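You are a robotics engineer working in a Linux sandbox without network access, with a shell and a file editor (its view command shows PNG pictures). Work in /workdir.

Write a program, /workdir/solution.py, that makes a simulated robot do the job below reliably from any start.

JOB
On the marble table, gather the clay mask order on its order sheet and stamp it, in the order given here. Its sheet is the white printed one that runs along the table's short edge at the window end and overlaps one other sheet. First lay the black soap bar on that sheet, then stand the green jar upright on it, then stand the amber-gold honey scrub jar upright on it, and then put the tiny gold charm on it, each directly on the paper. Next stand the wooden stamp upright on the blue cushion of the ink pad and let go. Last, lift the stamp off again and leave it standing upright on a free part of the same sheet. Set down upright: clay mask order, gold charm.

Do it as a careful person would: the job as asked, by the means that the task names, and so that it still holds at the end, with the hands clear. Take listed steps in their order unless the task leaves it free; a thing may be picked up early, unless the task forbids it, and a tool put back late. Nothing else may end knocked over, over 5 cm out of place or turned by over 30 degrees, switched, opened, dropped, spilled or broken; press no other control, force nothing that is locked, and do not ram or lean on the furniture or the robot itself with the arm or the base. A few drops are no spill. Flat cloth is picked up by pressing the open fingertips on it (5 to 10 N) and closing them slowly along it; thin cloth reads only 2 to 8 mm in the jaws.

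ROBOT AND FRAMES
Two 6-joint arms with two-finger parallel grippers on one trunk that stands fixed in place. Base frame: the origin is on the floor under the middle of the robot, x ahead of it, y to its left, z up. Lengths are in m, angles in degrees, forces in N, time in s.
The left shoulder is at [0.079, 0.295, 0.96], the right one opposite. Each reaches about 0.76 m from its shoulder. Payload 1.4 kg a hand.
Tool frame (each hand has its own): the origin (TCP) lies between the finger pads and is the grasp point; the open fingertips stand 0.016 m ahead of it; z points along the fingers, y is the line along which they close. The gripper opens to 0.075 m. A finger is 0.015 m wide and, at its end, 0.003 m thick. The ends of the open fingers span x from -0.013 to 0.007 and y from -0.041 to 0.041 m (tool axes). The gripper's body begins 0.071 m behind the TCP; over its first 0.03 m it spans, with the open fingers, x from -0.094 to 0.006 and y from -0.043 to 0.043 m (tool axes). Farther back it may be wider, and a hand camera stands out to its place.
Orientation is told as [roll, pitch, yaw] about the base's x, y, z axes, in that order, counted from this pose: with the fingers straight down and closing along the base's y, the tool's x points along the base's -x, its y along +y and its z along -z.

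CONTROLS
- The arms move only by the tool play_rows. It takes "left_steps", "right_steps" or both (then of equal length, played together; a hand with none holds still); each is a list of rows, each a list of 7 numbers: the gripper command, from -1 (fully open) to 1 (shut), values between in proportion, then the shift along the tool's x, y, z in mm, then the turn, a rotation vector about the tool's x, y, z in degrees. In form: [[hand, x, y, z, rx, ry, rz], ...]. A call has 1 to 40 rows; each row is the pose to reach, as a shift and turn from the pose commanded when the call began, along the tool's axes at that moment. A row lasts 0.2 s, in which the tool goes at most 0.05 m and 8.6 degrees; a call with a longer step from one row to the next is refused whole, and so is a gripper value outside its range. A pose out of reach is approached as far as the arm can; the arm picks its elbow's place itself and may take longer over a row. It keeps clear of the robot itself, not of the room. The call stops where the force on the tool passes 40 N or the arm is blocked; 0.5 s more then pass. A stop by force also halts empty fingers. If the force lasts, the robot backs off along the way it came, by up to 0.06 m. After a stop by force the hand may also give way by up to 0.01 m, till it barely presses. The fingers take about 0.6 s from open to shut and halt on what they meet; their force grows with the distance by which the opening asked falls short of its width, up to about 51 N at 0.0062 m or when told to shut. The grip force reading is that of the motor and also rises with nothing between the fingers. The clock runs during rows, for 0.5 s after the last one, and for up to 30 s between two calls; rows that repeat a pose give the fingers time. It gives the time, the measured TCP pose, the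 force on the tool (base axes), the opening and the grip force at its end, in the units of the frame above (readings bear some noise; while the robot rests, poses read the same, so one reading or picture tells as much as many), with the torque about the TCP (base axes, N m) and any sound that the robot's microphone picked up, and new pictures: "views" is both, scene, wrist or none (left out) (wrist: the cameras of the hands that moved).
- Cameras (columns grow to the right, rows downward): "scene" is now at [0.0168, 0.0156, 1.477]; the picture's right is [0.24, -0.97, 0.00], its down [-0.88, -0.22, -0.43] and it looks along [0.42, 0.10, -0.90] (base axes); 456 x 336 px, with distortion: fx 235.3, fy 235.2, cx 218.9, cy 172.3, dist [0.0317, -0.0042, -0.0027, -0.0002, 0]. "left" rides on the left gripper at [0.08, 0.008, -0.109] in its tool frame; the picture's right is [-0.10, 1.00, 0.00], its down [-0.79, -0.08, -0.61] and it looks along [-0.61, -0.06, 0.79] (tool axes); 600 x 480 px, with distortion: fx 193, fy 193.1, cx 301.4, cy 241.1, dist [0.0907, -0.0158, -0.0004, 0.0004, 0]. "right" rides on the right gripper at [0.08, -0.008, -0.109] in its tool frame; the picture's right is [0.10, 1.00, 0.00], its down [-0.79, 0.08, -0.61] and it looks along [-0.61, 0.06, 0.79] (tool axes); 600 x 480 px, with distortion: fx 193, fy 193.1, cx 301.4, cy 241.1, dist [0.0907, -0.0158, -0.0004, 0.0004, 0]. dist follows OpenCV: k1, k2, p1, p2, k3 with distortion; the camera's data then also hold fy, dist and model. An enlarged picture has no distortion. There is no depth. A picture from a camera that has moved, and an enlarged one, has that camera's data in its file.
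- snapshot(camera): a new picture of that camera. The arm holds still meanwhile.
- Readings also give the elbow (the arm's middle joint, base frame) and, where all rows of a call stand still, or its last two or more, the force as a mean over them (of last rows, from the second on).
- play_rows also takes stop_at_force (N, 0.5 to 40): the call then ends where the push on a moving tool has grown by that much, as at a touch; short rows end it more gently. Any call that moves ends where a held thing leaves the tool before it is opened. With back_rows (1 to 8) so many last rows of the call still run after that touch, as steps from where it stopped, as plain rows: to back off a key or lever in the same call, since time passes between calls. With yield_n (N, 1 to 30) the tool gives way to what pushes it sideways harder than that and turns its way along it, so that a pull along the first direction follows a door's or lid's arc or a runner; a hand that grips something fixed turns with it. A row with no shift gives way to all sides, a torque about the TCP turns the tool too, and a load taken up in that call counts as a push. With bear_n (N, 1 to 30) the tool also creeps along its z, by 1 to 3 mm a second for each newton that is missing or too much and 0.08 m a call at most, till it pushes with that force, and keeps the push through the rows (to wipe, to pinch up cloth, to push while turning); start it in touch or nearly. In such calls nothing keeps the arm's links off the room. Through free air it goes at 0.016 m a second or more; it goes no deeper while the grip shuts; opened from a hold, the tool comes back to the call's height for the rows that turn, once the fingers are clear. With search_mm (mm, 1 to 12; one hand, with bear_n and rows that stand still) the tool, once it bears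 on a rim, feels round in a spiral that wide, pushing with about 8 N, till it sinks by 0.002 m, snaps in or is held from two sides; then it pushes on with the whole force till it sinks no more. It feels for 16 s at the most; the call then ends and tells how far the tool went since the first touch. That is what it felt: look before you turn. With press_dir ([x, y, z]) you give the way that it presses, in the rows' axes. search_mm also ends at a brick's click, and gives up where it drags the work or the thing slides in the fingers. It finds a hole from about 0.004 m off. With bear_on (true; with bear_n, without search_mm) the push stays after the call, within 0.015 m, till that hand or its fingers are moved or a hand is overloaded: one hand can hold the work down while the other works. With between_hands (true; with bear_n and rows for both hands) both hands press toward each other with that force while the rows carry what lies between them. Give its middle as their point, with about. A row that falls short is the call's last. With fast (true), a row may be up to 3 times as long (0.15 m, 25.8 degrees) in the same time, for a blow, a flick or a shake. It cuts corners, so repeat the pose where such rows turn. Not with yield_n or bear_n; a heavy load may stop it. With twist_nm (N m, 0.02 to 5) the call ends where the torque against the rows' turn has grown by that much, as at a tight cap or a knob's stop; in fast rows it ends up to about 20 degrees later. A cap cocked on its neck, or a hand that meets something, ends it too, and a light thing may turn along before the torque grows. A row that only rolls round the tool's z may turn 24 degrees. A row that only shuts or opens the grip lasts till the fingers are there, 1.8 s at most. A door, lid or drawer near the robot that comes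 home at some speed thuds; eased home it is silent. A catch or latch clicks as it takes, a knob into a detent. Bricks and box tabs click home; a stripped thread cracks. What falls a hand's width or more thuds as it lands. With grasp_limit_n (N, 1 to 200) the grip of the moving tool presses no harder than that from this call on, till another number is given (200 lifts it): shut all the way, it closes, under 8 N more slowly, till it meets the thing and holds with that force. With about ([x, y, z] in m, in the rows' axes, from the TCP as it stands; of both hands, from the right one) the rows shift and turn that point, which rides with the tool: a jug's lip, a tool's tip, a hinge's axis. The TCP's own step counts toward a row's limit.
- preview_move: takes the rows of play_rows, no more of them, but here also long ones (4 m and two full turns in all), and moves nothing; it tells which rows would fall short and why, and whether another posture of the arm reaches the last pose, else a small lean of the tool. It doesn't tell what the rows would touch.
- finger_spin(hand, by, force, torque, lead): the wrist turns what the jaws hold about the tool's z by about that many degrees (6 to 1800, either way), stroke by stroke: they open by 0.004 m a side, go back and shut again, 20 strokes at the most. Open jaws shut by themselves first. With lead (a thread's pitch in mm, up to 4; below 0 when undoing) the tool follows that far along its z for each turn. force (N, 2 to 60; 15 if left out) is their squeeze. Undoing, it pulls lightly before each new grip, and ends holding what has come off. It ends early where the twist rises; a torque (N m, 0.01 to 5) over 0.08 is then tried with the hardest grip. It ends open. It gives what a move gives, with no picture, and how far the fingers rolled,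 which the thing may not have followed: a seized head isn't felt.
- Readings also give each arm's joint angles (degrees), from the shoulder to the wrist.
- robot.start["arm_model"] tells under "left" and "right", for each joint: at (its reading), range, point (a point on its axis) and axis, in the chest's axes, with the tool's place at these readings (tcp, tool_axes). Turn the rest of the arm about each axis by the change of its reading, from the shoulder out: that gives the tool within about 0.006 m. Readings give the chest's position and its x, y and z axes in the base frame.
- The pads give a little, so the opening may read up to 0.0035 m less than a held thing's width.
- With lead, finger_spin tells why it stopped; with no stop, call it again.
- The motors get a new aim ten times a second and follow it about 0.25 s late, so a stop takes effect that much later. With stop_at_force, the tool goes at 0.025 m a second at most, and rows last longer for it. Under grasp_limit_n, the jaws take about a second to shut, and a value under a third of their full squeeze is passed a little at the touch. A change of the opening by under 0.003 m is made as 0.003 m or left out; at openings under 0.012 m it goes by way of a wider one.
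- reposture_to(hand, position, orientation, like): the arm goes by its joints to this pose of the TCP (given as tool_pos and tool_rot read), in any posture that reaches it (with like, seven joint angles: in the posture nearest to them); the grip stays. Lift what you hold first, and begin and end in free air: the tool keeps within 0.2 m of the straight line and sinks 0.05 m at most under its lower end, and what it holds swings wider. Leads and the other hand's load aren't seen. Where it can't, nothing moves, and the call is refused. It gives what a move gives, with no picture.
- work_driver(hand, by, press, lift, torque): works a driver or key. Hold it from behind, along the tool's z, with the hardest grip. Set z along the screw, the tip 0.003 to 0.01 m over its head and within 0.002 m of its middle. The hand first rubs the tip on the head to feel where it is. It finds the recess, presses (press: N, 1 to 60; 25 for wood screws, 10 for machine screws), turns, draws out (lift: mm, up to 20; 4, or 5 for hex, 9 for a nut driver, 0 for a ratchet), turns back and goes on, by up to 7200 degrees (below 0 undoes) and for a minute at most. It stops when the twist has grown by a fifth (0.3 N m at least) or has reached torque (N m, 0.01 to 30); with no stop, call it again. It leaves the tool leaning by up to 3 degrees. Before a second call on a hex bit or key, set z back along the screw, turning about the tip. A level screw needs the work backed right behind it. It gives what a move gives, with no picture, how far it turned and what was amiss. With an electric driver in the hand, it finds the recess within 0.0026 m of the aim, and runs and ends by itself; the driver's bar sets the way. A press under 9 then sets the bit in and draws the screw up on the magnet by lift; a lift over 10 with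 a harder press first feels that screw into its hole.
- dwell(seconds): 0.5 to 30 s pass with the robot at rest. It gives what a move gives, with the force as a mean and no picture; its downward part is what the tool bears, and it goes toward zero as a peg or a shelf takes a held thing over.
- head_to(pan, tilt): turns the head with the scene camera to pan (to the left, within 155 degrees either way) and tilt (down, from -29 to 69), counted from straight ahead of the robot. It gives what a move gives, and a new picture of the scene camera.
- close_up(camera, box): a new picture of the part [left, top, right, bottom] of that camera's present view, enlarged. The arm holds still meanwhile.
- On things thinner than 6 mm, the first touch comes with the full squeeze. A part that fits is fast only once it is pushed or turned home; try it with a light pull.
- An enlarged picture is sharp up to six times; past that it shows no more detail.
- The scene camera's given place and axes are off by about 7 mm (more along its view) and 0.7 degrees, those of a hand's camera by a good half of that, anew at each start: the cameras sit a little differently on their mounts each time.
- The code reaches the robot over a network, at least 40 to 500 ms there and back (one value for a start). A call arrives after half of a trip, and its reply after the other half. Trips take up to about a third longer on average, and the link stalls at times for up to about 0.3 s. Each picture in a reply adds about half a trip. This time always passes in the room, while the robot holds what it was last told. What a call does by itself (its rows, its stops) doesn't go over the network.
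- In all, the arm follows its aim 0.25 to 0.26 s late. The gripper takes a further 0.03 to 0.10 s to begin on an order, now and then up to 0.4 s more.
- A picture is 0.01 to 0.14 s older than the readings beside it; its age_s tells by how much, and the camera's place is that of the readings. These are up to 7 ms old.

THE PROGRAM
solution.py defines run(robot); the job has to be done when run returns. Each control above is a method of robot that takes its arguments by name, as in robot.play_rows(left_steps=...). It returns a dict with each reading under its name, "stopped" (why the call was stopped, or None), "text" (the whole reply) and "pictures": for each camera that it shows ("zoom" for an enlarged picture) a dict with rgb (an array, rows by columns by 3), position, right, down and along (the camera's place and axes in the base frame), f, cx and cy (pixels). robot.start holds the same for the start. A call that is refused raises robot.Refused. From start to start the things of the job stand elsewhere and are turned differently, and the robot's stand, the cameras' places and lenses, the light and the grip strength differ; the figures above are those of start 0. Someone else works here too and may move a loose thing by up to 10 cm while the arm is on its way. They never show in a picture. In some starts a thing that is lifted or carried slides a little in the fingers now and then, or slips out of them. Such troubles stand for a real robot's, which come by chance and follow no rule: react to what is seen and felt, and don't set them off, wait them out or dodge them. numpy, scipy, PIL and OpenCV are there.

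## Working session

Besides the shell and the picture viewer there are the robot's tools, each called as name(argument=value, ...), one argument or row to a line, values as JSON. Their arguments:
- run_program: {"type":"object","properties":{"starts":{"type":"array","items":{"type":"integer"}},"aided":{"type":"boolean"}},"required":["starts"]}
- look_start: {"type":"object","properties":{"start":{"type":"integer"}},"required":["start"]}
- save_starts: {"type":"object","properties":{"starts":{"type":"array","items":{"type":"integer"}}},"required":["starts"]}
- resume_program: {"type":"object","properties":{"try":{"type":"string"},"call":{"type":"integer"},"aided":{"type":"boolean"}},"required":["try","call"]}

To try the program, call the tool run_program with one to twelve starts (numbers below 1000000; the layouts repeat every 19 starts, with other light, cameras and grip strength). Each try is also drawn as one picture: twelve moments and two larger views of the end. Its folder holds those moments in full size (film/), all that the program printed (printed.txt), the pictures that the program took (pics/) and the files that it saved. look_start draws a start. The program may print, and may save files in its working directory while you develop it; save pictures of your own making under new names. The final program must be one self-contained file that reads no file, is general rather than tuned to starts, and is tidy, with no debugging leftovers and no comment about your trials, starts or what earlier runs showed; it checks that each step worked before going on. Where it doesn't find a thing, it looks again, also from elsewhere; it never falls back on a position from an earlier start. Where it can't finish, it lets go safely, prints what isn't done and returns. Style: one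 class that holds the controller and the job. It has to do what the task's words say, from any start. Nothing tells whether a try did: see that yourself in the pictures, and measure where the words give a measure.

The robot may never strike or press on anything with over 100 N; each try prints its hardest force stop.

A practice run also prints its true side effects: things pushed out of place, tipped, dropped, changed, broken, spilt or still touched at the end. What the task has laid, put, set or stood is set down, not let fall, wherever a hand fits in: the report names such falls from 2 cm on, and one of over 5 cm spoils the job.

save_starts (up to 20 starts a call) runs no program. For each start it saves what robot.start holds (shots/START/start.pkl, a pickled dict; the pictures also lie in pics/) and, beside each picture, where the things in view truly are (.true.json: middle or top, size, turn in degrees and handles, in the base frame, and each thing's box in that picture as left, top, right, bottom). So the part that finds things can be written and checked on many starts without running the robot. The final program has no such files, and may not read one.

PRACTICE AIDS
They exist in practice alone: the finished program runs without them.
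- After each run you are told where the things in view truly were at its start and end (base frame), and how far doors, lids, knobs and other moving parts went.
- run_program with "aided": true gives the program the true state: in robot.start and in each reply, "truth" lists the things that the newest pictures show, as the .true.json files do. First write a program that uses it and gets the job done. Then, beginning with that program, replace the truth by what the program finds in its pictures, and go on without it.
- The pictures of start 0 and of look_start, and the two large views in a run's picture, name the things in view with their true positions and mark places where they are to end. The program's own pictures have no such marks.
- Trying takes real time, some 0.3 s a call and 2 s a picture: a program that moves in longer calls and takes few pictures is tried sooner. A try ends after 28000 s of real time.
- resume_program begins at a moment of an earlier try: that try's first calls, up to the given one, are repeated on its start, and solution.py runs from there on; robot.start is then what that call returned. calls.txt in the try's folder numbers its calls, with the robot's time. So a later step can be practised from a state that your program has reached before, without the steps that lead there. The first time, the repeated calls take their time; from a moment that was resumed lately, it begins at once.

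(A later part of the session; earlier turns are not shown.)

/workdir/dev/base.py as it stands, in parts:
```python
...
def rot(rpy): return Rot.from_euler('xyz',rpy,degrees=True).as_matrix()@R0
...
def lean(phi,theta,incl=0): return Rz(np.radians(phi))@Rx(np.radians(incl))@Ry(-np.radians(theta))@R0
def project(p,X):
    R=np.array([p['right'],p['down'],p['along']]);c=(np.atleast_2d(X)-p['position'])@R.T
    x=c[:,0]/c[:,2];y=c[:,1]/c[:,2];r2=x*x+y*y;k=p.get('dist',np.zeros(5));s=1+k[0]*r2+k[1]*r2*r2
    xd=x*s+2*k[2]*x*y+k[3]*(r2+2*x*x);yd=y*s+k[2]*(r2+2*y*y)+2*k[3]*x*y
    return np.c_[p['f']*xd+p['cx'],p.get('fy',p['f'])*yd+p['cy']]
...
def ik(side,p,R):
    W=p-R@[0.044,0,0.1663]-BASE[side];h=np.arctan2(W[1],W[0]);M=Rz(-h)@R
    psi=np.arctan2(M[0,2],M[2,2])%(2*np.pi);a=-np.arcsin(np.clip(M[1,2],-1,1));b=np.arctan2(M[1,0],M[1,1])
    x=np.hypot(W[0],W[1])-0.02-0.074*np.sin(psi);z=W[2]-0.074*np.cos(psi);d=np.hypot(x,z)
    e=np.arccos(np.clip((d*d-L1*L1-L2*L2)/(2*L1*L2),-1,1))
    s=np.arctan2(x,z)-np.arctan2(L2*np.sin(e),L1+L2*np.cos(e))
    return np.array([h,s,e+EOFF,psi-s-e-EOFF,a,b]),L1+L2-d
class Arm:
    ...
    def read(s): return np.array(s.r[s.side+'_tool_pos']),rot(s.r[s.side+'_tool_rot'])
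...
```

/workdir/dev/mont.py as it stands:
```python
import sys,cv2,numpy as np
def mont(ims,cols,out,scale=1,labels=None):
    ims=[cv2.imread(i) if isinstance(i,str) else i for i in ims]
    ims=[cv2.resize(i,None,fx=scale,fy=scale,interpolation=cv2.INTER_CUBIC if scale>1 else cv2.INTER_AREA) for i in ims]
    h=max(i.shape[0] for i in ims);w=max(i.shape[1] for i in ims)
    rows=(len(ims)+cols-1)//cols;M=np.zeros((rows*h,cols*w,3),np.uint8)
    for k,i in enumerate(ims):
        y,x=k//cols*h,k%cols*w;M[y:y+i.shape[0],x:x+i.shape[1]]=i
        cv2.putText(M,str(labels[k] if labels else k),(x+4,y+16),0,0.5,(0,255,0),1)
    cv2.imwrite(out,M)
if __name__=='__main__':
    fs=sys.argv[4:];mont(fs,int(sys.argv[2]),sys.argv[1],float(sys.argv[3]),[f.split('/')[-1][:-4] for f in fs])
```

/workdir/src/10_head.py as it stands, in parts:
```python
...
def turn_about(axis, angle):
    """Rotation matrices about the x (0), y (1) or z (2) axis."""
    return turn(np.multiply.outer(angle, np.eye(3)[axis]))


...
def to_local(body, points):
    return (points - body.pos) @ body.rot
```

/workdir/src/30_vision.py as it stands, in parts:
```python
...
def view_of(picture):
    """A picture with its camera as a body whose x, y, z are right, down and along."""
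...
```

```bash
cd /workdir && cat dev/lib.py dev/sub.py dev/base.py dev/t1.py dev/t2.py
```

```text
import glob,pickle,sys,time
for _f in sorted(glob.glob('/workdir/src/[0-9]*.py')): exec(compile(open(_f).read(),_f,'exec'))
sys.path.insert(0,'/workdir/dev')
from mont import mont
np.set_printoptions(precision=4,suppress=True,linewidth=200)
def draw(view,things,scale=1,fit=True):
    im=np.clip(view.rgb[...,::-1],0,255).astype(np.uint8).copy()
    im[view.blind>0]=im[view.blind>0]//2+np.array([40,0,0],np.uint8)
    im=cv2.resize(im,None,fx=scale,fy=scale,interpolation=cv2.INTER_CUBIC)
    line=outline(view,things)
    if len(line.points):
        off,seen=edge_offsets(view,line,3)
        for p,o,s in zip(line.pixels,off,seen):
            q=((p+0.5)*scale-0.5)*8
            cv2.circle(im,(int(q[0]),int(q[1])),6,(0,255,0) if s and abs(o)<1.2 else (0,0,255),-1,cv2.LINE_AA,3)
    return im
TRUE={'soap bar':'soap','clay mask jar':'green jar','scrub jar':'amber jar','cream jar':'cream jar','small gold charm':'charm','rubber stamp':'stamp','ink pad':'ink pad','clay mask order sheet':'order sheet'}
def truth_of(replies):
    T={}
    for r in replies:
        for t in r.get('truth',[]):
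            n=TRUE.get(t['name'])
            if n=='ink pad':
                if 'top' in t: T[n]=(np.array(t['top']),t['yaw'])
            elif n: T[n]=(np.array(t['centre']),t.get('yaw',0))
    return T
def sub(f,a,b,n=1):
    f='/workdir/src/'+f;s=open(f).read();assert s.count(a)==n,(f,s.count(a),a);open(f,'w').write(s.replace(a,b))
def between(f,a,b,new):
    f='/workdir/src/'+f;s=open(f).read();i=s.index(a);j=s.index(b,i) if b else len(s);open(f,'w').write(s[:i]+new+s[j:])
import numpy as np, pickle, cv2
from scipy.spatial.transform import Rotation as Rot
R0=np.diag([-1.,1,-1])
def rot(rpy): return Rot.from_euler('xyz',rpy,degrees=True).as_matrix()@R0
def rpy(R): return Rot.from_matrix(R@R0).as_euler('xyz',degrees=True)
def Rx(a): c,s=np.cos(a),np.sin(a); return np.array([[1,0,0],[0,c,-s],[0,s,c]])
def Ry(a): c,s=np.cos(a),np.sin(a); return np.array([[c,0,s],[0,1,0],[-s,0,c]])
def Rz(a): c,s=np.cos(a),np.sin(a); return np.array([[c,-s,0],[s,c,0],[0,0,1]])
def lean(phi,theta,incl=0): return Rz(np.radians(phi))@Rx(np.radians(incl))@Ry(-np.radians(theta))@R0
def project(p,X):
    R=np.array([p['right'],p['down'],p['along']]);c=(np.atleast_2d(X)-p['position'])@R.T
    x=c[:,0]/c[:,2];y=c[:,1]/c[:,2];r2=x*x+y*y;k=p.get('dist',np.zeros(5));s=1+k[0]*r2+k[1]*r2*r2
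    xd=x*s+2*k[2]*x*y+k[3]*(r2+2*x*x);yd=y*s+k[2]*(r2+2*y*y)+2*k[3]*x*y
    return np.c_[p['f']*xd+p['cx'],p.get('fy',p['f'])*yd+p['cy']]
BASE={'left':np.array([0.06,0.3,0.96]),'right':np.array([0.06,-0.3,0.96])}
def fk(side,q):
    "q: heading, shoulder, elbow, pitch, side, roll (rad, right-handed)"
    R=Rz(q[0]);p=BASE[side]+R@[0.02,0,0]
    R=R@Ry(q[1]);p=p+R@[0,0,0.264]
    R=R@Ry(q[2]);p=p+R@[-0.06,0,0.245]
    R=R@Ry(q[3]);p=p+R@[0,0,0.074]
    R=R@Rx(q[4])@Rz(q[5]);return p+R@[0.044,0,0.1663],R
def readq(side,r):
    a=np.radians(r[side+'_joint angles']);s=-1 if side=='left' else 1
    return np.array([s*a[0],a[1],a[3],a[4],s*(a[5]-np.pi/2),s*a[6]])
L1,L2=0.264,np.hypot(0.06,0.245);EOFF=np.arctan2(0.06,0.245)
def ik(side,p,R):
    W=p-R@[0.044,0,0.1663]-BASE[side];h=np.arctan2(W[1],W[0]);M=Rz(-h)@R
    psi=np.arctan2(M[0,2],M[2,2])%(2*np.pi);a=-np.arcsin(np.clip(M[1,2],-1,1));b=np.arctan2(M[1,0],M[1,1])
    x=np.hypot(W[0],W[1])-0.02-0.074*np.sin(psi);z=W[2]-0.074*np.cos(psi);d=np.hypot(x,z)
    e=np.arccos(np.clip((d*d-L1*L1-L2*L2)/(2*L1*L2),-1,1))
    s=np.arctan2(x,z)-np.arctan2(L2*np.sin(e),L1+L2*np.cos(e))
    return np.array([h,s,e+EOFF,psi-s-e-EOFF,a,b]),L1+L2-d
class Arm:
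    def __init__(s,robot,side):
        s.robot=robot;s.side=side;s.r=robot.start
        s.p=np.array(s.r[side+'_tool_pos']);s.R=rot(s.r[side+'_tool_rot']);s.g=-1
    def read(s): return np.array(s.r[s.side+'_tool_pos']),rot(s.r[s.side+'_tool_rot'])
    def rows(s,poses,g=None,**kw):
        if g is not None: s.g=g
        for i in range(0,len(poses),40):
            ch=poses[i:i+40]
            rows=[[s.g,*(s.R.T@(p-s.p)*1000),*Rot.from_matrix(s.R.T@R).as_rotvec(degrees=True)] for p,R in ch]
            s.r=s.robot.play_rows(**{s.side+'_steps':[[float(v) for v in r] for r in rows]},**kw)
            s.p,s.R=ch[-1]
            if s.r['stopped']: print('STOP',s.r['stopped']);break
        return s.r
    def joint(s,p,R,g=None,**kw):
        p=np.array(p,float);a=ik(s.side,s.p,s.R)[0];b,m=ik(s.side,p,R)
        assert m>0,(m,np.degrees(b))
        n=2
        while True:
            P=[fk(s.side,a+(b-a)*t) for t in np.linspace(0,1,n+1)]
            if all(np.linalg.norm(u[0]-v[0])<0.04 and Rot.from_matrix(u[1].T@v[1]).magnitude()<np.radians(7.5) for u,v in zip(P,P[1:])):break
            n+=1
        return s.rows(P[1:]+P[-1:],g,**kw)
    def line(s,p,R=None,g=None,step=0.03,hold=1,**kw):
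        p=np.array(p,float);R=s.R if R is None else R
        rv=Rot.from_matrix(s.R.T@R).as_rotvec();n=int(max(np.linalg.norm(p-s.p)/step,np.linalg.norm(rv)/np.radians(7)))+1
        P=[(s.p+(p-s.p)*t,s.R@Rot.from_rotvec(rv*t).as_matrix()) for t in np.linspace(0,1,n+1)[1:]]
        return s.rows(P+P[-1:]*hold,g,**kw)
def show(r,side):
    print(r['clock'],r['stopped'],*[r[side+'_'+k] for k in('tool_pos','tool_rot','force','opening','grip_force','joint angles')])
def zoom(robot,sc,c,size,cam='scene'):
    u=project(sc,c)[0];w=size*sc['f']/np.linalg.norm(np.array(c)-sc['position']);H,W=sc['rgb'].shape[:2]
    return robot.close_up(camera=cam,box=[int(max(0,u[0]-w)),int(max(0,u[1]-w)),int(min(W,u[0]+w)),int(min(H,u[1]+w))])
exec(open('/workdir/dev/lib.py').read())
def survey(log):
    views=[view_of(log['scene']['pictures']['scene'])]+[view_of(z['pictures']['zoom']) for z in log['zoom']]
    top=top_view(views,0.00125);read_colours(top)
    table=find_table(top);sheets=find_sheets(top,table)
    things=[]
    for n in ('ink pad','green jar','amber jar','soap','stamp','cream jar','charm'):
        t=find_thing(n,top,table,things)
        if t: things.append(t)
        else: print('missing',n)
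    allt=[table]+sheets+things
    fr=[freedom(top,np.array([.012,.012,0,0,0,.01]))]+[freedom(t,SLIDING) for t in allt]
    fit=fit_edges(top,allt,fr,(10,8,6,4,3,3));allt.append(find_mat(top,table))
    print('cam',fr[0].amount,{k:round(float(v),2) for k,v in fit.support.items()},[round(float(t.score),2) for t in things])
    return top,allt
    print([(allt[line.owners[line.parts==k][0]].name,round(float(np.median(off[seen&(line.parts==k)])),1)) for k in np.unique(line.parts[seen])])
    loc=to_local(table,line.points);m=seen&(line.owners==0)
    print('table',[np.median(off[m&c]).round(1) for c in(loc[:,0]<0.001,loc[:,1]>0.57,loc[:,1]<-0.57)])
    return top,allt
if __name__=='__main__':
  for s in (19,7,4):
    log=pickle.load(open(f'runs/006_start{s}/log.pkl','rb'))
    top,allt=survey(log)
    T=truth_of([log['scene']]+log['zoom']+[w[3] for w in log['wrist']])
    print([(t.name,((t.pos-T[t.name][0])[:2]*1000).round(1).tolist()) for t in allt if t.name in T])
    pickle.dump((top,allt),open(f'dev/world{s}.pkl','wb'))
    cv2.imwrite(f'v/w{s}.png',draw(top,allt))
exec(open('/workdir/dev/lib.py').read())
import base
def hand_mask(view,p,R):
    for pts in ([(x,y*s,z) for x,y,z in[(-.009,.035,.018),(.008,.035,.018),(0,.043,.018),(.013,.035,-.06),(-.06,.035,-.035),(.008,.066,-.055),(-.06,.066,-.05)]] for s in(-1,1)):
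        paint_hull(view.blind,project(view,np.array(pts)@R.T+p),1)
    paint_hull(view.blind,project(view,grid((-.1,.008),(-.05,.05),(-.06,-.08))@R.T+p),1)
    view.blind[380:,190:410]=1
    view.blind=cv2.dilate(view.blind,np.ones((9,9)))
for s in (19,7,4):
    log=pickle.load(open(f'runs/006_start{s}/log.pkl','rb'));top,allt=pickle.load(open(f'dev/world{s}.pkl','rb'))
    ims=[];out=[];t0=time.time()
    for sd,_,_,r in log['wrist']:
        v=view_of(r['pictures'][sd]);p=np.array(r[sd+'_tool_pos']);R=base.rot(r[sd+'_tool_rot']);hand_mask(v,p,R)
        fr=[freedom(v,np.array([.05,.05,.05,.01,.01,.01]),p)]
        search_edges(v,allt,fr,(14,10,7,5,3.5,2.5));fit=fit_edges(v,allt,fr)
        tw=fr[0].root@fr[0].amount;out.append((sd,base.readq(sd,r),tw,fit.share,fr[0].root@fit.covariance@fr[0].root.T,p,R));ims.append(draw(v,allt))
    print(s,time.time()-t0,[round(float(o[3]),2) for o in out])
    pickle.dump(out,open(f'dev/err{s}.pkl','wb'))
    if s==7: mont([ims[i] for i in np.argsort([o[3] for o in out])[[0,1,2,5,20,40]]],3,'v/a.png')
```

```bash
cd /workdir && cat dev/t3.py dev/t4.py dev/e3.py dev/mont.py; ls runs runs/006_start19 shots/0 shots/0/pics; python3 -c "
import json;d=json.load(open('shots/0/pics/000_scene.true.json'));print(json.dumps(d)[:3500])"
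```

```text
exec(open('/workdir/dev/lib.py').read())
import base
np.set_printoptions(precision=1)
def jac(sd,q):
    p,R=base.fk(sd,q);J=[]
    for i in range(6):
        d=q.copy();d[i]+=1e-5;p2,R2=base.fk(sd,d);J.append(np.r_[turn_between(R,R2),p2-p]/1e-5)
    return np.array(J).T
U=np.array([57.3]*3+[1000]*3)
for s in (7,4):
  out=pickle.load(open(f'dev/err{s}.pkl','rb'))
  for side in('left','right'):
    D=[o for o in out if o[0]==side and o[3]>0.72]
    Y=np.array([o[2] for o in D]);print(s,side,len(D),'mean',Y.mean(0)*U,'sd',Y.std(0)*U,'meas',np.median([np.sqrt(np.diag(o[4])) for o in D],0)*U)
    for model in ('offs','offs+lin'):
        A=[];W=[]
        for sd,q,tw,sh,C,p,R in D:
            J=jac(sd,q);M=np.zeros((6,6));M[:3,:3]=R;M[3:,3:]=R
            G=np.zeros((6,4));G[3:,:3]=np.eye(3);G[:,3]=np.r_[UP,np.cross(UP,p-[0,0,0])]
            cols=[J*0.05,M*np.array([.005]*3+[.003]*3),G*np.array([.007,.007,.003,.01])]
            if model!='offs':
                qm=q-np.mean([o[1] for o in D],0)
                cols+=[J*qm*0.03,J*J[5]*0.1]
            A.append(np.hstack(cols));W.append(np.linalg.inv(np.linalg.cholesky(C+np.diag((np.array([.2]*3+[1]*3)/U)**2))))
        AW=np.vstack([w@a for w,a in zip(W,A)]);yw=np.concatenate([w@y for w,y in zip(W,Y)])
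        x=np.linalg.solve(AW.T@AW+np.eye(AW.shape[1]),AW.T@yw);res=Y-np.array(A)@x
        print('   ',model,'res',res.std(0)*U,'offsets',x[:6]*0.05*57.3,'mount',x[6:12]*np.array([.005]*3+[.003]*3)*U, x[16:])
    E=np.array([np.linalg.solve(jac(o[0],o[1]),r) for o,r in zip(D,res)]);print('    joint res',E.std(0)*57.3)
exec(open('/workdir/dev/lib.py').read())
import base
np.set_printoptions(precision=1)
def local(r,sd):
    v=view_of(r['pictures'][sd]);tool=Record(pos=np.array(r[sd+'_tool_pos']),rot=base.rot(r[sd+'_tool_rot']))
    v.pos=to_local(tool,v.pos);v.rot=tool.rot.T@v.rot;return v
T=[]
for s in range(20):
    d=pickle.load(open(f'shots/{s}/start.pkl','rb'));v=local(d,'left');t=fingertip_shift(v.rgb.mean(-1),v)
    if t is not None: T.append(t*1000)
print(v.pos*1000,len(T),np.mean(T,0),np.std(T,0),'along view',np.mean(T,0)@v.rot,np.std(np.array(T)@v.rot,0))
for s in (19,7,4):
    log=pickle.load(open(f'runs/006_start{s}/log.pkl','rb'))
    for side in('left','right'):
        V=[local(r,sd) for sd,_,_,r in log['wrist'] if sd==side]
        T=[fingertip_shift(np.max([v.rgb.mean(-1) for v in V[i:i+3]],0),V[0]) for i in range(0,24,3)]
        T=np.array([t for t in T if t is not None])*1000;print(s,side,len(T),T.mean(0),T.std(0))
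def boxof(sc,pts):
    u=project(sc,np.array(pts));H,W=sc['rgb'].shape[:2]
    return [int(max(0,u[:,0].min())),int(max(0,u[:,1].min())),int(min(W,u[:,0].max()+1)),int(min(H,u[:,1].max()+1))]
def run(robot):
    log={'start':robot.start,'zoom':[],'wrist':[]}
    arms={s:Arm(robot,s) for s in BASE}
    park={'left':([0.22,0.5,1.0],lean(45,0)),'right':([0.24,-0.48,1.0],lean(-45,0))}
    for s in arms: arms[s].joint(*park[s])
    r=robot.head_to(pan=0,tilt=52); sc=r['pictures']['scene'];log['scene']=r
    b=boxof(sc,[[x,y,0.76] for x in(0.24,0.9) for y in(-0.45,0.5)])
    log['zoom'].append(robot.close_up(camera='scene',box=b))
    mx,my=(b[0]+b[2])//2,(b[1]+b[3])//2
    for x0,x1 in((b[0],mx+3),(mx-3,b[2])):
        for y0,y1 in((b[1],my+3),(my-3,b[3])):
            log['zoom'].append(robot.close_up(camera='scene',box=[x0,y0,x1,y1]))
    rng=np.random.default_rng(1)
    for s in arms:
        A=arms[s];n=0
        while n<24:
            p=np.array([rng.uniform(0.3,0.72),rng.uniform(-0.25,0.12) if s=='right' else rng.uniform(-0.05,0.32),rng.uniform(0.89,0.97)])
            h=np.degrees(np.arctan2(*(p-BASE[s])[1::-1]))
            R=lean(h+rng.uniform(-50,50),rng.uniform(0,48));q,m=ik(s,p,R)
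            if m<0.004 or abs(q[3])>1.5: continue
            n+=1
            r=A.joint(p,R,views='wrist');log['wrist'].append((s,p,R,r))
        A.joint(*park[s])
    pickle.dump(log,open('log.pkl','wb'))
import sys,cv2,numpy as np
def mont(ims,cols,out,scale=1,labels=None):
    ims=[cv2.imread(i) if isinstance(i,str) else i for i in ims]
    ims=[cv2.resize(i,None,fx=scale,fy=scale,interpolation=cv2.INTER_CUBIC if scale>1 else cv2.INTER_AREA) for i in ims]
    h=max(i.shape[0] for i in ims);w=max(i.shape[1] for i in ims)
    rows=(len(ims)+cols-1)//cols;M=np.zeros((rows*h,cols*w,3),np.uint8)
    for k,i in enumerate(ims):
        y,x=k//cols*h,k%cols*w;M[y:y+i.shape[0],x:x+i.shape[1]]=i
        cv2.putText(M,str(labels[k] if labels else k),(x+4,y+16),0,0.5,(0,255,0),1)
    cv2.imwrite(out,M)
if __name__=='__main__':
    fs=sys.argv[4:];mont(fs,int(sys.argv[2]),sys.argv[1],float(sys.argv[3]),[f.split('/')[-1][:-4] for f in fs])
runs:
002_start1
003_start0
004_start0
005_start0
006_start19
006_start4
006_start7
007_start7

runs/006_start19:
calls.txt
film
film.png
log.pkl
pics
printed.txt
solution.py

shots/0:
pics
start.pkl

shots/0/pics:
000_left.json
000_left.png
000_left.true.json
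000_right.json
000_right.png
000_right.true.json
000_scene.json
000_scene.png
000_scene.true.json
{"time_s": 0.0, "things": [{"name": "soap bar", "centre": [0.608, -0.16, 0.772], "size": [0.08, 0.055, 0.024], "yaw": -173.0, "tilt": 0, "foot_top_z": [0.76, 0.784], "box": [293, 112, 311, 134]}, {"name": "clay mask order sheet", "centre": [0.563, 0.092, 0.76], "corners": [[0.591, -0.088, 0.76], [0.742, 0.058, 0.76], [0.536, 0.271, 0.76], [0.385, 0.126, 0.76]], "top_z": 0.76, "own_corners": [[0.536, 0.271, 0.76], [0.385, 0.126, 0.76], [0.591, -0.088, 0.76], [0.742, 0.058, 0.76]], "lies_open": 1.0, "box": [190, 105, 281, 159]}, {"name": "clay mask jar", "centre": [0.46, -0.021, 0.784], "size": [0.048, 0.048, 0.049], "yaw": -135.0, "tilt": 0, "foot_top_z": [0.76, 0.809], "box": [249, 144, 266, 158]}, {"name": "scrub jar", "centre": [0.396, 0.042, 0.786], "size": [0.048, 0.048, 0.053], "yaw": -135.0, "tilt": 0, "foot_top_z": [0.76, 0.813], "box": [227, 158, 244, 170]}, {"name": "rubber stamp", "centre": [0.45, 0.252, 0.798], "size": [0.062, 0.029, 0.077], "yaw": -35.0, "tilt": 0, "foot_top_z": [0.76, 0.837], "box": [171, 122, 190, 144]}, {"name": "ink pad", "top": [0.347, 0.137, 0.774], "size": [0.096, 0.058], "yaw": 53.0}, {"name": "ink pad", "centre": [0.318, 0.158, 0.768], "size": [0.11, 0.144, 0.016], "yaw": 53.0, "tilt": 0, "foot_top_z": [0.76, 0.776], "box": [169, 150, 223, 200]}, {"name": "jar lid", "centre": [0.396, 0.042, 0.809], "size": [0.053, 0.053, 0.014], "yaw": -135.0, "tilt": 0, "foot_top_z": [0.801, 0.816], "box": [228, 148, 245, 164]}, {"name": "jar lid", "centre": [0.456, 0.407, 0.807], "size": [0.053, 0.053, 0.014], "yaw": -120.0, "tilt": 0, "foot_top_z": [0.799, 0.814], "box": [129, 112, 145, 124]}, {"name": "cream jar", "centre": [0.456, 0.407, 0.785], "size":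 [0.048, 0.048, 0.051], "yaw": -120.0, "tilt": 0, "foot_top_z": [0.76, 0.811], "box": [144, 119, 149, 133]}, {"name": "jar lid", "centre": [0.46, -0.021, 0.805], "size": [0.053, 0.053, 0.014], "yaw": -135.0, "tilt": 0, "foot_top_z": [0.797, 0.812], "box": [251, 136, 267, 152]}, {"name": "bath salts order sheet", "centre": [0.715, 0.16, 0.76], "corners": [[0.68, -0.018, 0.76], [0.894, 0.188, 0.76], [0.749, 0.339, 0.76], [0.535, 0.133, 0.76]], "top_z": 0.761, "own_corners": [[0.68, -0.018, 0.76], [0.894, 0.188, 0.76], [0.749, 0.339, 0.76], [0.535, 0.133, 0.76]], "lies_open": 1.0, "box": [200, 56, 266, 125]}, {"name": "placemat", "centre": [0.692, 0.399, 0.762], "corners": [[0.81, 0.288, 0.763], [0.804, 0.517, 0.762], [0.608, 0.622, 0.762], [0.62, 0.173, 0.763]], "top_z": 0.764, "own_corners": [[0.608, 0.622, 0.762], [0.544, 0.395, 0.762], [0.62, 0.173, 0.763], [0.817, 0.394, 0.762]], "lies_open": 1.0, "box": [104, 60, 215, 111]}]}
```

View /workdir/v/w4.png

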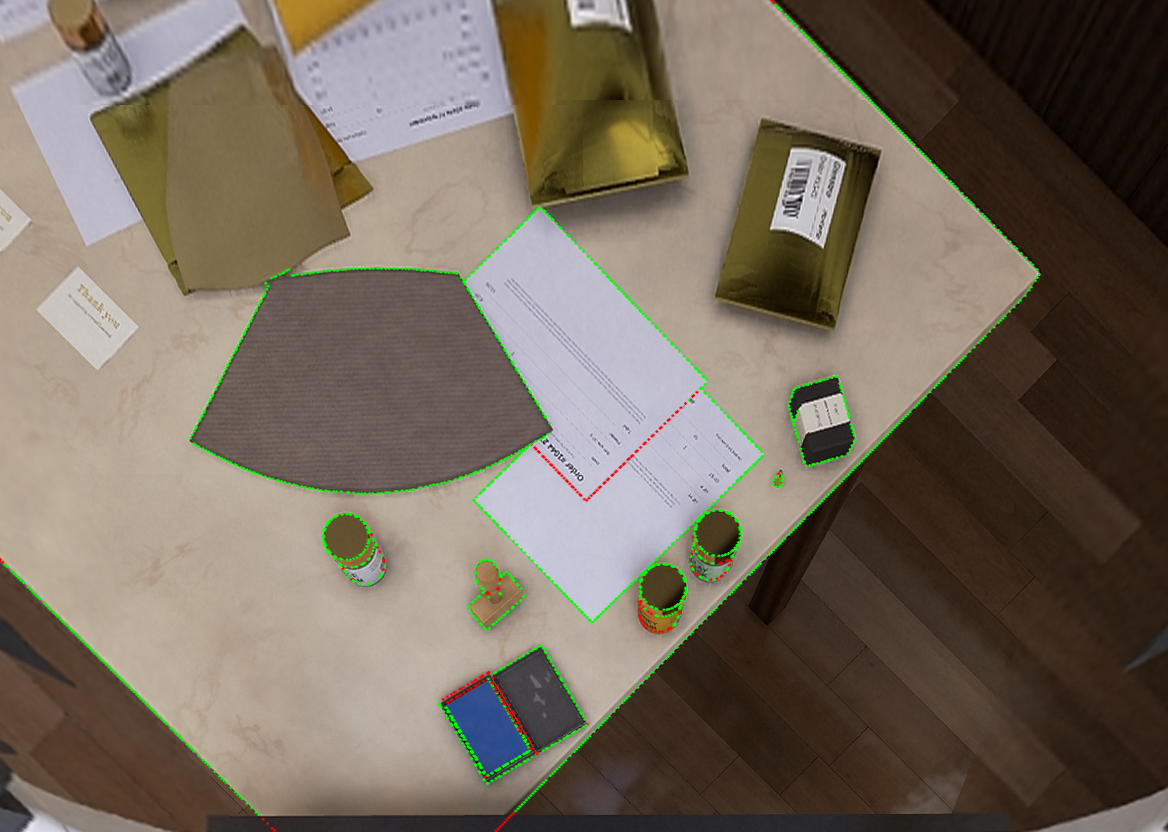

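```bash
cd /workdir && cat > dev/lay.py <<'EOF'
exec(open('/workdir/dev/lib.py').read())
import json
def load(s):
    T={}
    for c in('scene','left','right'):
        for t in json.load(open(f'shots/{s}/pics/000_{c}.true.json'))['things']:
            k=t['name']+('_top' if 'top' in t and t['name']=='ink pad' else '')
            if k!='jar lid': T[k]=t
    return T
if __name__=='__main__':
  ims=[]
  for s in range(19):
    T=load(s);im=np.full((300,360,3),255,np.uint8)
    P=lambda p:(int(180-p[1]*330),int(295-p[0]*330))
    for k,t in T.items():
        if 'own_corners' in t: cv2.polylines(im,[np.array([P(c) for c in t['own_corners']])],True,(200,0,0) if 'clay' in k else (150,150,150),1,cv2.LINE_AA)
        elif 'jar' in k: cv2.circle(im,P(t['centre']),9,{'c':(0,160,0),'s':(0,140,255)}[k[0]] if 'cream' not in k else (99,99,99),1,cv2.LINE_AA)
        elif 'size' in t:
            c=np.array(t.get('centre',t.get('top')))[:2];R=turn_about(2,np.radians(t['yaw']))[:2,:2]
            cv2.polylines(im,[np.array([P(c+R@(np.array(t['size'][:2])/2*q)) for q in[(1,1),(1,-1),(-1,-1),(-1,1)]])],True,(0,0,0) if 'soap' in k else (0,0,255) if 'stamp' in k or 'charm' in k else (255,100,0),1,cv2.LINE_AA)
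    for y in(.3,-.3):
        cv2.circle(im,P((.06,y)),4,(0,0,0),-1)
        for r in(.49,.617,.693): cv2.circle(im,P((.06,y)),int(r*330),(220,220,220),1)
    ims.append(im)
    print(s,[k for k in ('soap bar','small gold charm','rubber stamp','ink pad','clay mask jar','scrub jar','cream jar') if k not in T],[k for k in T if k not in('soap bar','small gold charm','rubber stamp','ink pad','ink pad_top','clay mask jar','scrub jar','cream jar','placemat') and 'sheet' not in k])
  mont(ims,5,'v/lay.png')
EOF
python3 dev/lay.py
```

```text
0 ['small gold charm'] []
1 ['small gold charm'] []
2 [] []
3 ['small gold charm'] []
4 ['small gold charm'] []
5 [] []
6 [] []
7 ['cream jar'] []
8 [] []
9 [] []
10 [] []
11 ['small gold charm', 'cream jar'] []
12 [] []
13 [] []
14 ['small gold charm'] []
15 [] []
16 ['small gold charm'] []
17 [] []
18 ['cream jar'] []
```

View /workdir/v/lay.png

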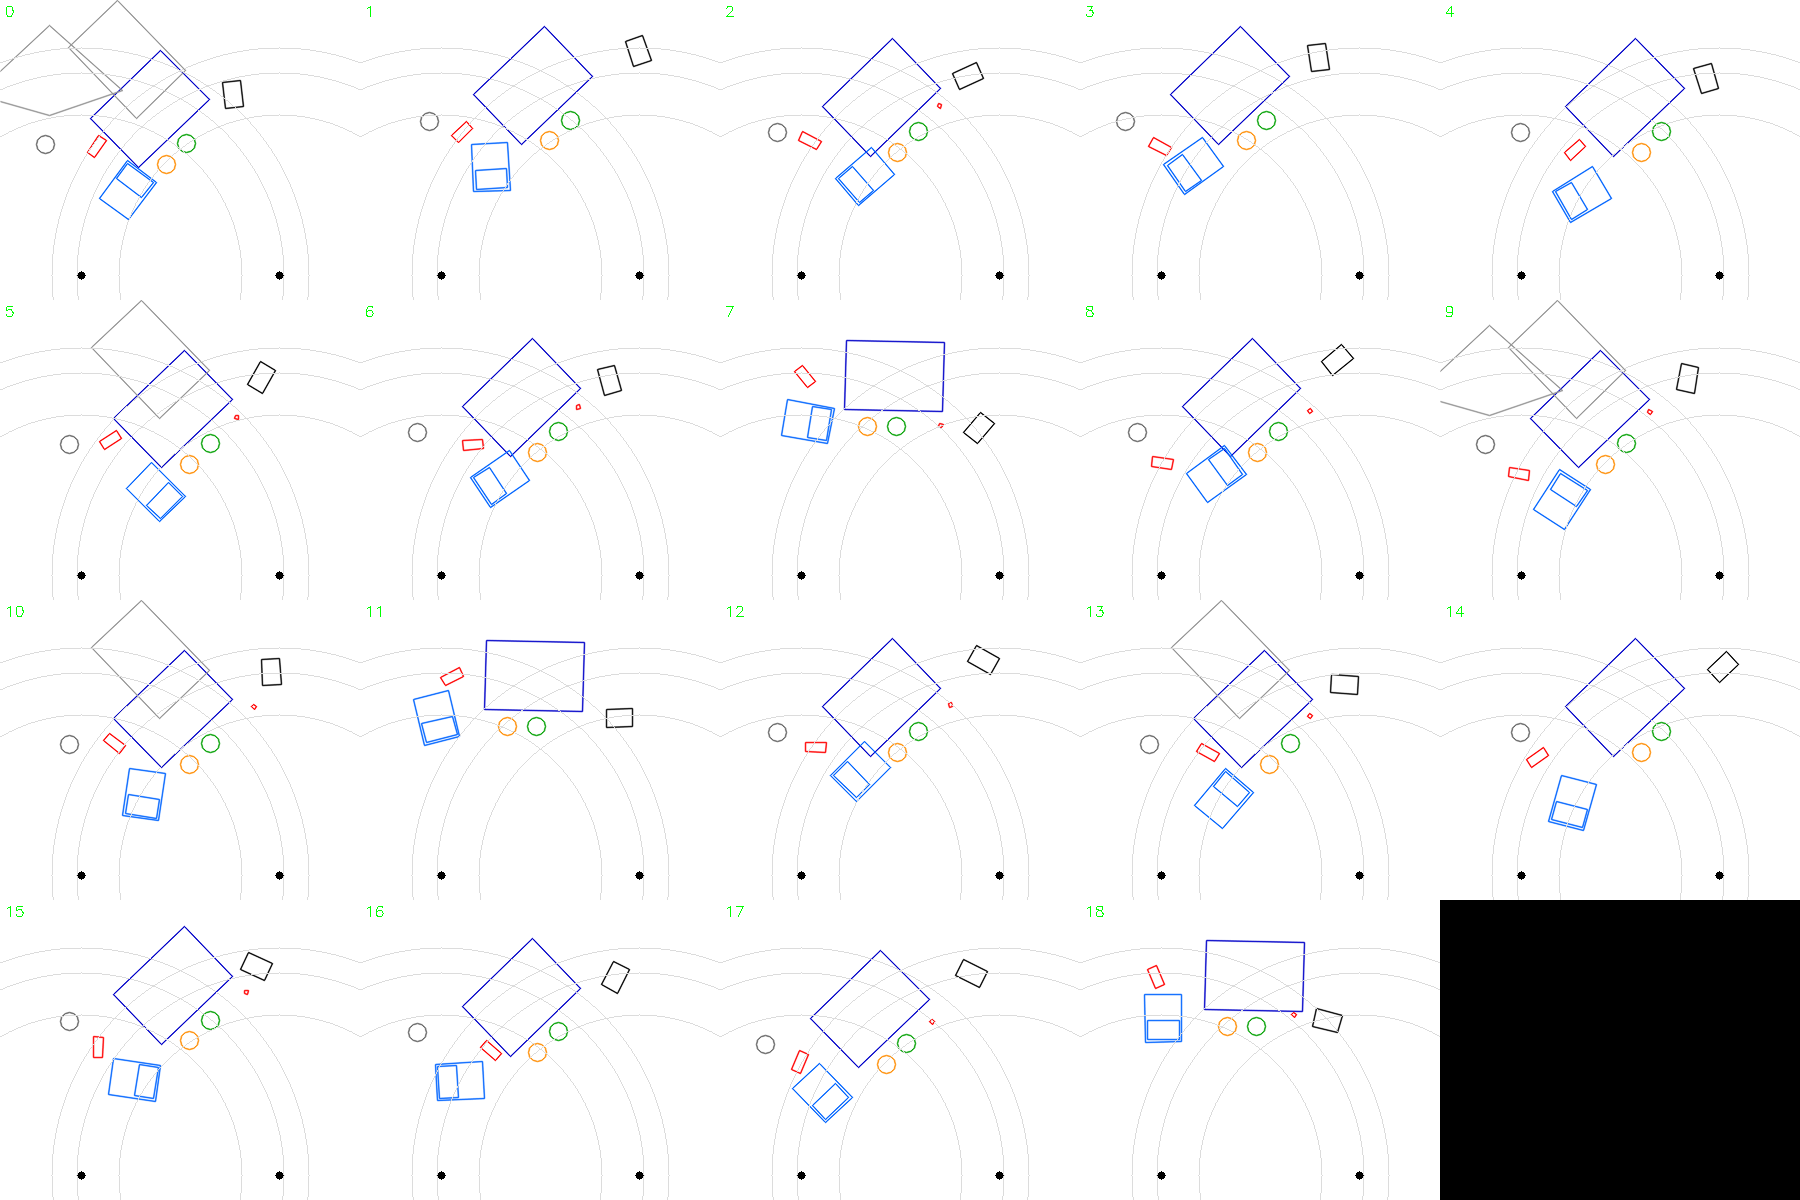

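```bash
cd /workdir && cat > dev/t5.py <<'EOF'
exec(open('/workdir/dev/lib.py').read())
import base
def reach(phi,th,inc,z=0.775):
    lo,hi=0.3,0.8
    for _ in range(12):
        r=(lo+hi)/2;q,m=base.ik('right',np.array([0.06+r,-0.3,z]),base.lean(phi,th,inc))
        ok=m>0 and q[2]>np.radians(24) and abs(q[3])<1.53 and abs(q[5])<2.0
        lo,hi=(r,hi) if ok else (lo,r)
    return lo
for phi in(0,15,30,45,60,75,90):
    print(phi,[[round(max(reach(phi,th,i),reach(phi,th,-i)),3) for i in(0,10)] for th in(20,35,45,50)])
def local(r,sd):
    v=view_of(r['pictures'][sd]);tool=Record(pos=np.array(r[sd+'_tool_pos']),rot=base.rot(r[sd+'_tool_rot']))
    v.pos=to_local(tool,v.pos);v.rot=tool.rot.T@v.rot;return v
ims=[]
for s in(7,4,19):
  log=pickle.load(open(f'runs/006_start{s}/log.pkl','rb'))
  for side in ('left','right'):
    V=[local(r,sd) for sd,_,_,r in log['wrist'] if sd==side]
    im=np.max([v.rgb for v in V[:3]],0)
    tips=project(V[0],np.array([FINGERTIP*[1,k,1]+[0,k*.0375,0] for k in(-1,1)]))
    im=cv2.resize(im[190:310,200:400,::-1].astype(np.uint8),None,fx=3,fy=3,interpolation=cv2.INTER_CUBIC)
    for t in tips: cv2.circle(im,tuple(((t-[200,190]+.5)*3).astype(int).tolist()),2,(0,0,255),-1)
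    ims.append(im)
mont(ims,3,'v/a.png')
r=log['wrist'][0][3];print({k:v for k,v in r.items() if k not in('pictures','truth')});print({k:v for k,v in r['pictures']['left'].items() if k!='rgb'})
EOF
python3 dev/t5.py
```

```text
0 [[0.572, 0.571], [0.635, 0.634], [0.673, 0.672], [0.69, 0.69]]
15 [[0.571, 0.581], [0.631, 0.641], [0.668, 0.677], [0.685, 0.693]]
30 [[0.566, 0.587], [0.621, 0.641], [0.654, 0.672], [0.67, 0.686]]
45 [[0.56, 0.59], [0.603, 0.633], [0.631, 0.658], [0.644, 0.669]]
60 [[0.551, 0.589], [0.58, 0.617], [0.597, 0.632], [0.606, 0.639]]
75 [[0.541, 0.583], [0.552, 0.593], [0.556, 0.596], [0.558, 0.597]]
90 [[0.53, 0.573], [0.523, 0.564], [0.514, 0.552], [0.507, 0.545]]
{'stopped': None, 'text': "clock: 13.7\nleft_tool_pos: [0.5117, 0.301, 0.9034]\nleft_tool_rot: [-0.1, -14.4, 44.5]\nleft_force: [-4.4, 0.1, -0.4]\nleft_wrist_torque: [-0.06, 0.0, -0.05]\nleft_opening: 0.0749\nleft_grip_force: 0.2\nleft_joint angles: [-0.3, 39.3, 0.0, 68.2, 62.0, 99.9, 43.3]\nleft_elbow: [0.247, 0.3011, 1.164]\nright_tool_pos: [0.2398, -0.4791, 0.9966]\nright_tool_rot: [-0.2, 0.5, -44.5]\nright_force: [0.5, -0.5, -0.9]\nright_wrist_torque: [0.0, -0.03, 0.0]\nright_opening: 0.0749\nright_grip_force: 0.0\nright_joint angles: [-44.7, 6.1, 0.0, 94.4, 80.0, 90.2, -0.2]\nright_elbow: [0.0941, -0.3341, 1.2222]\nleft joints allow a turn about the tool's z of: [170.0, -70.0]\nchest position: [-0.0002, 0.0001, 0.96]\nchest axes: [[1.0, -0.0001, 0.0], [0.0001, 1.0, 0.0], [0.0, 0.0, 1.0]]\nhead pan, tilt: [0.0, 52.0]", 'clock': 13.7, 'left_tool_pos': [0.5117, 0.301, 0.9034], 'left_tool_rot': [-0.1, -14.4, 44.5], 'left_force': [-4.4, 0.1, -0.4], 'left_wrist_torque': [-0.06, 0.0, -0.05], 'left_opening': 0.0749, 'left_grip_force': 0.2, 'left_joint angles': [-0.3, 39.3, 0.0, 68.2, 62.0,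 99.9, 43.3], 'left_elbow': [0.247, 0.3011, 1.164], 'right_tool_pos': [0.2398, -0.4791, 0.9966], 'right_tool_rot': [-0.2, 0.5, -44.5], 'right_force': [0.5, -0.5, -0.9], 'right_wrist_torque': [0.0, -0.03, 0.0], 'right_opening': 0.0749, 'right_grip_force': 0.0, 'right_joint angles': [-44.7, 6.1, 0.0, 94.4, 80.0, 90.2, -0.2], 'right_elbow': [0.0941, -0.3341, 1.2222], "left joints allow a turn about the tool's z of": [170.0, -70.0], 'chest position': [-0.0002, 0.0001, 0.96], 'chest axes': [[1.0, -0.0001, 0.0], [0.0001, 1.0, 0.0], [0.0, 0.0, 1.0]], 'head pan, tilt': [0.0, 52.0]}
{'position': array([0.431 , 0.2332, 0.9899]), 'right': array([-0.6298,  0.7764,  0.0223]), 'down': array([0.4884, 0.3735, 0.7886]), 'along': array([ 0.604 ,  0.5075, -0.6145]), 'f': 193.0, 'cx': 301.4, 'cy': 241.1, 'fy': 193.1, 'dist': array([ 0.0907, -0.0158, -0.0004,  0.0004,  0.    ]), 'model': 'radial', 'age_s': 0.032}
```

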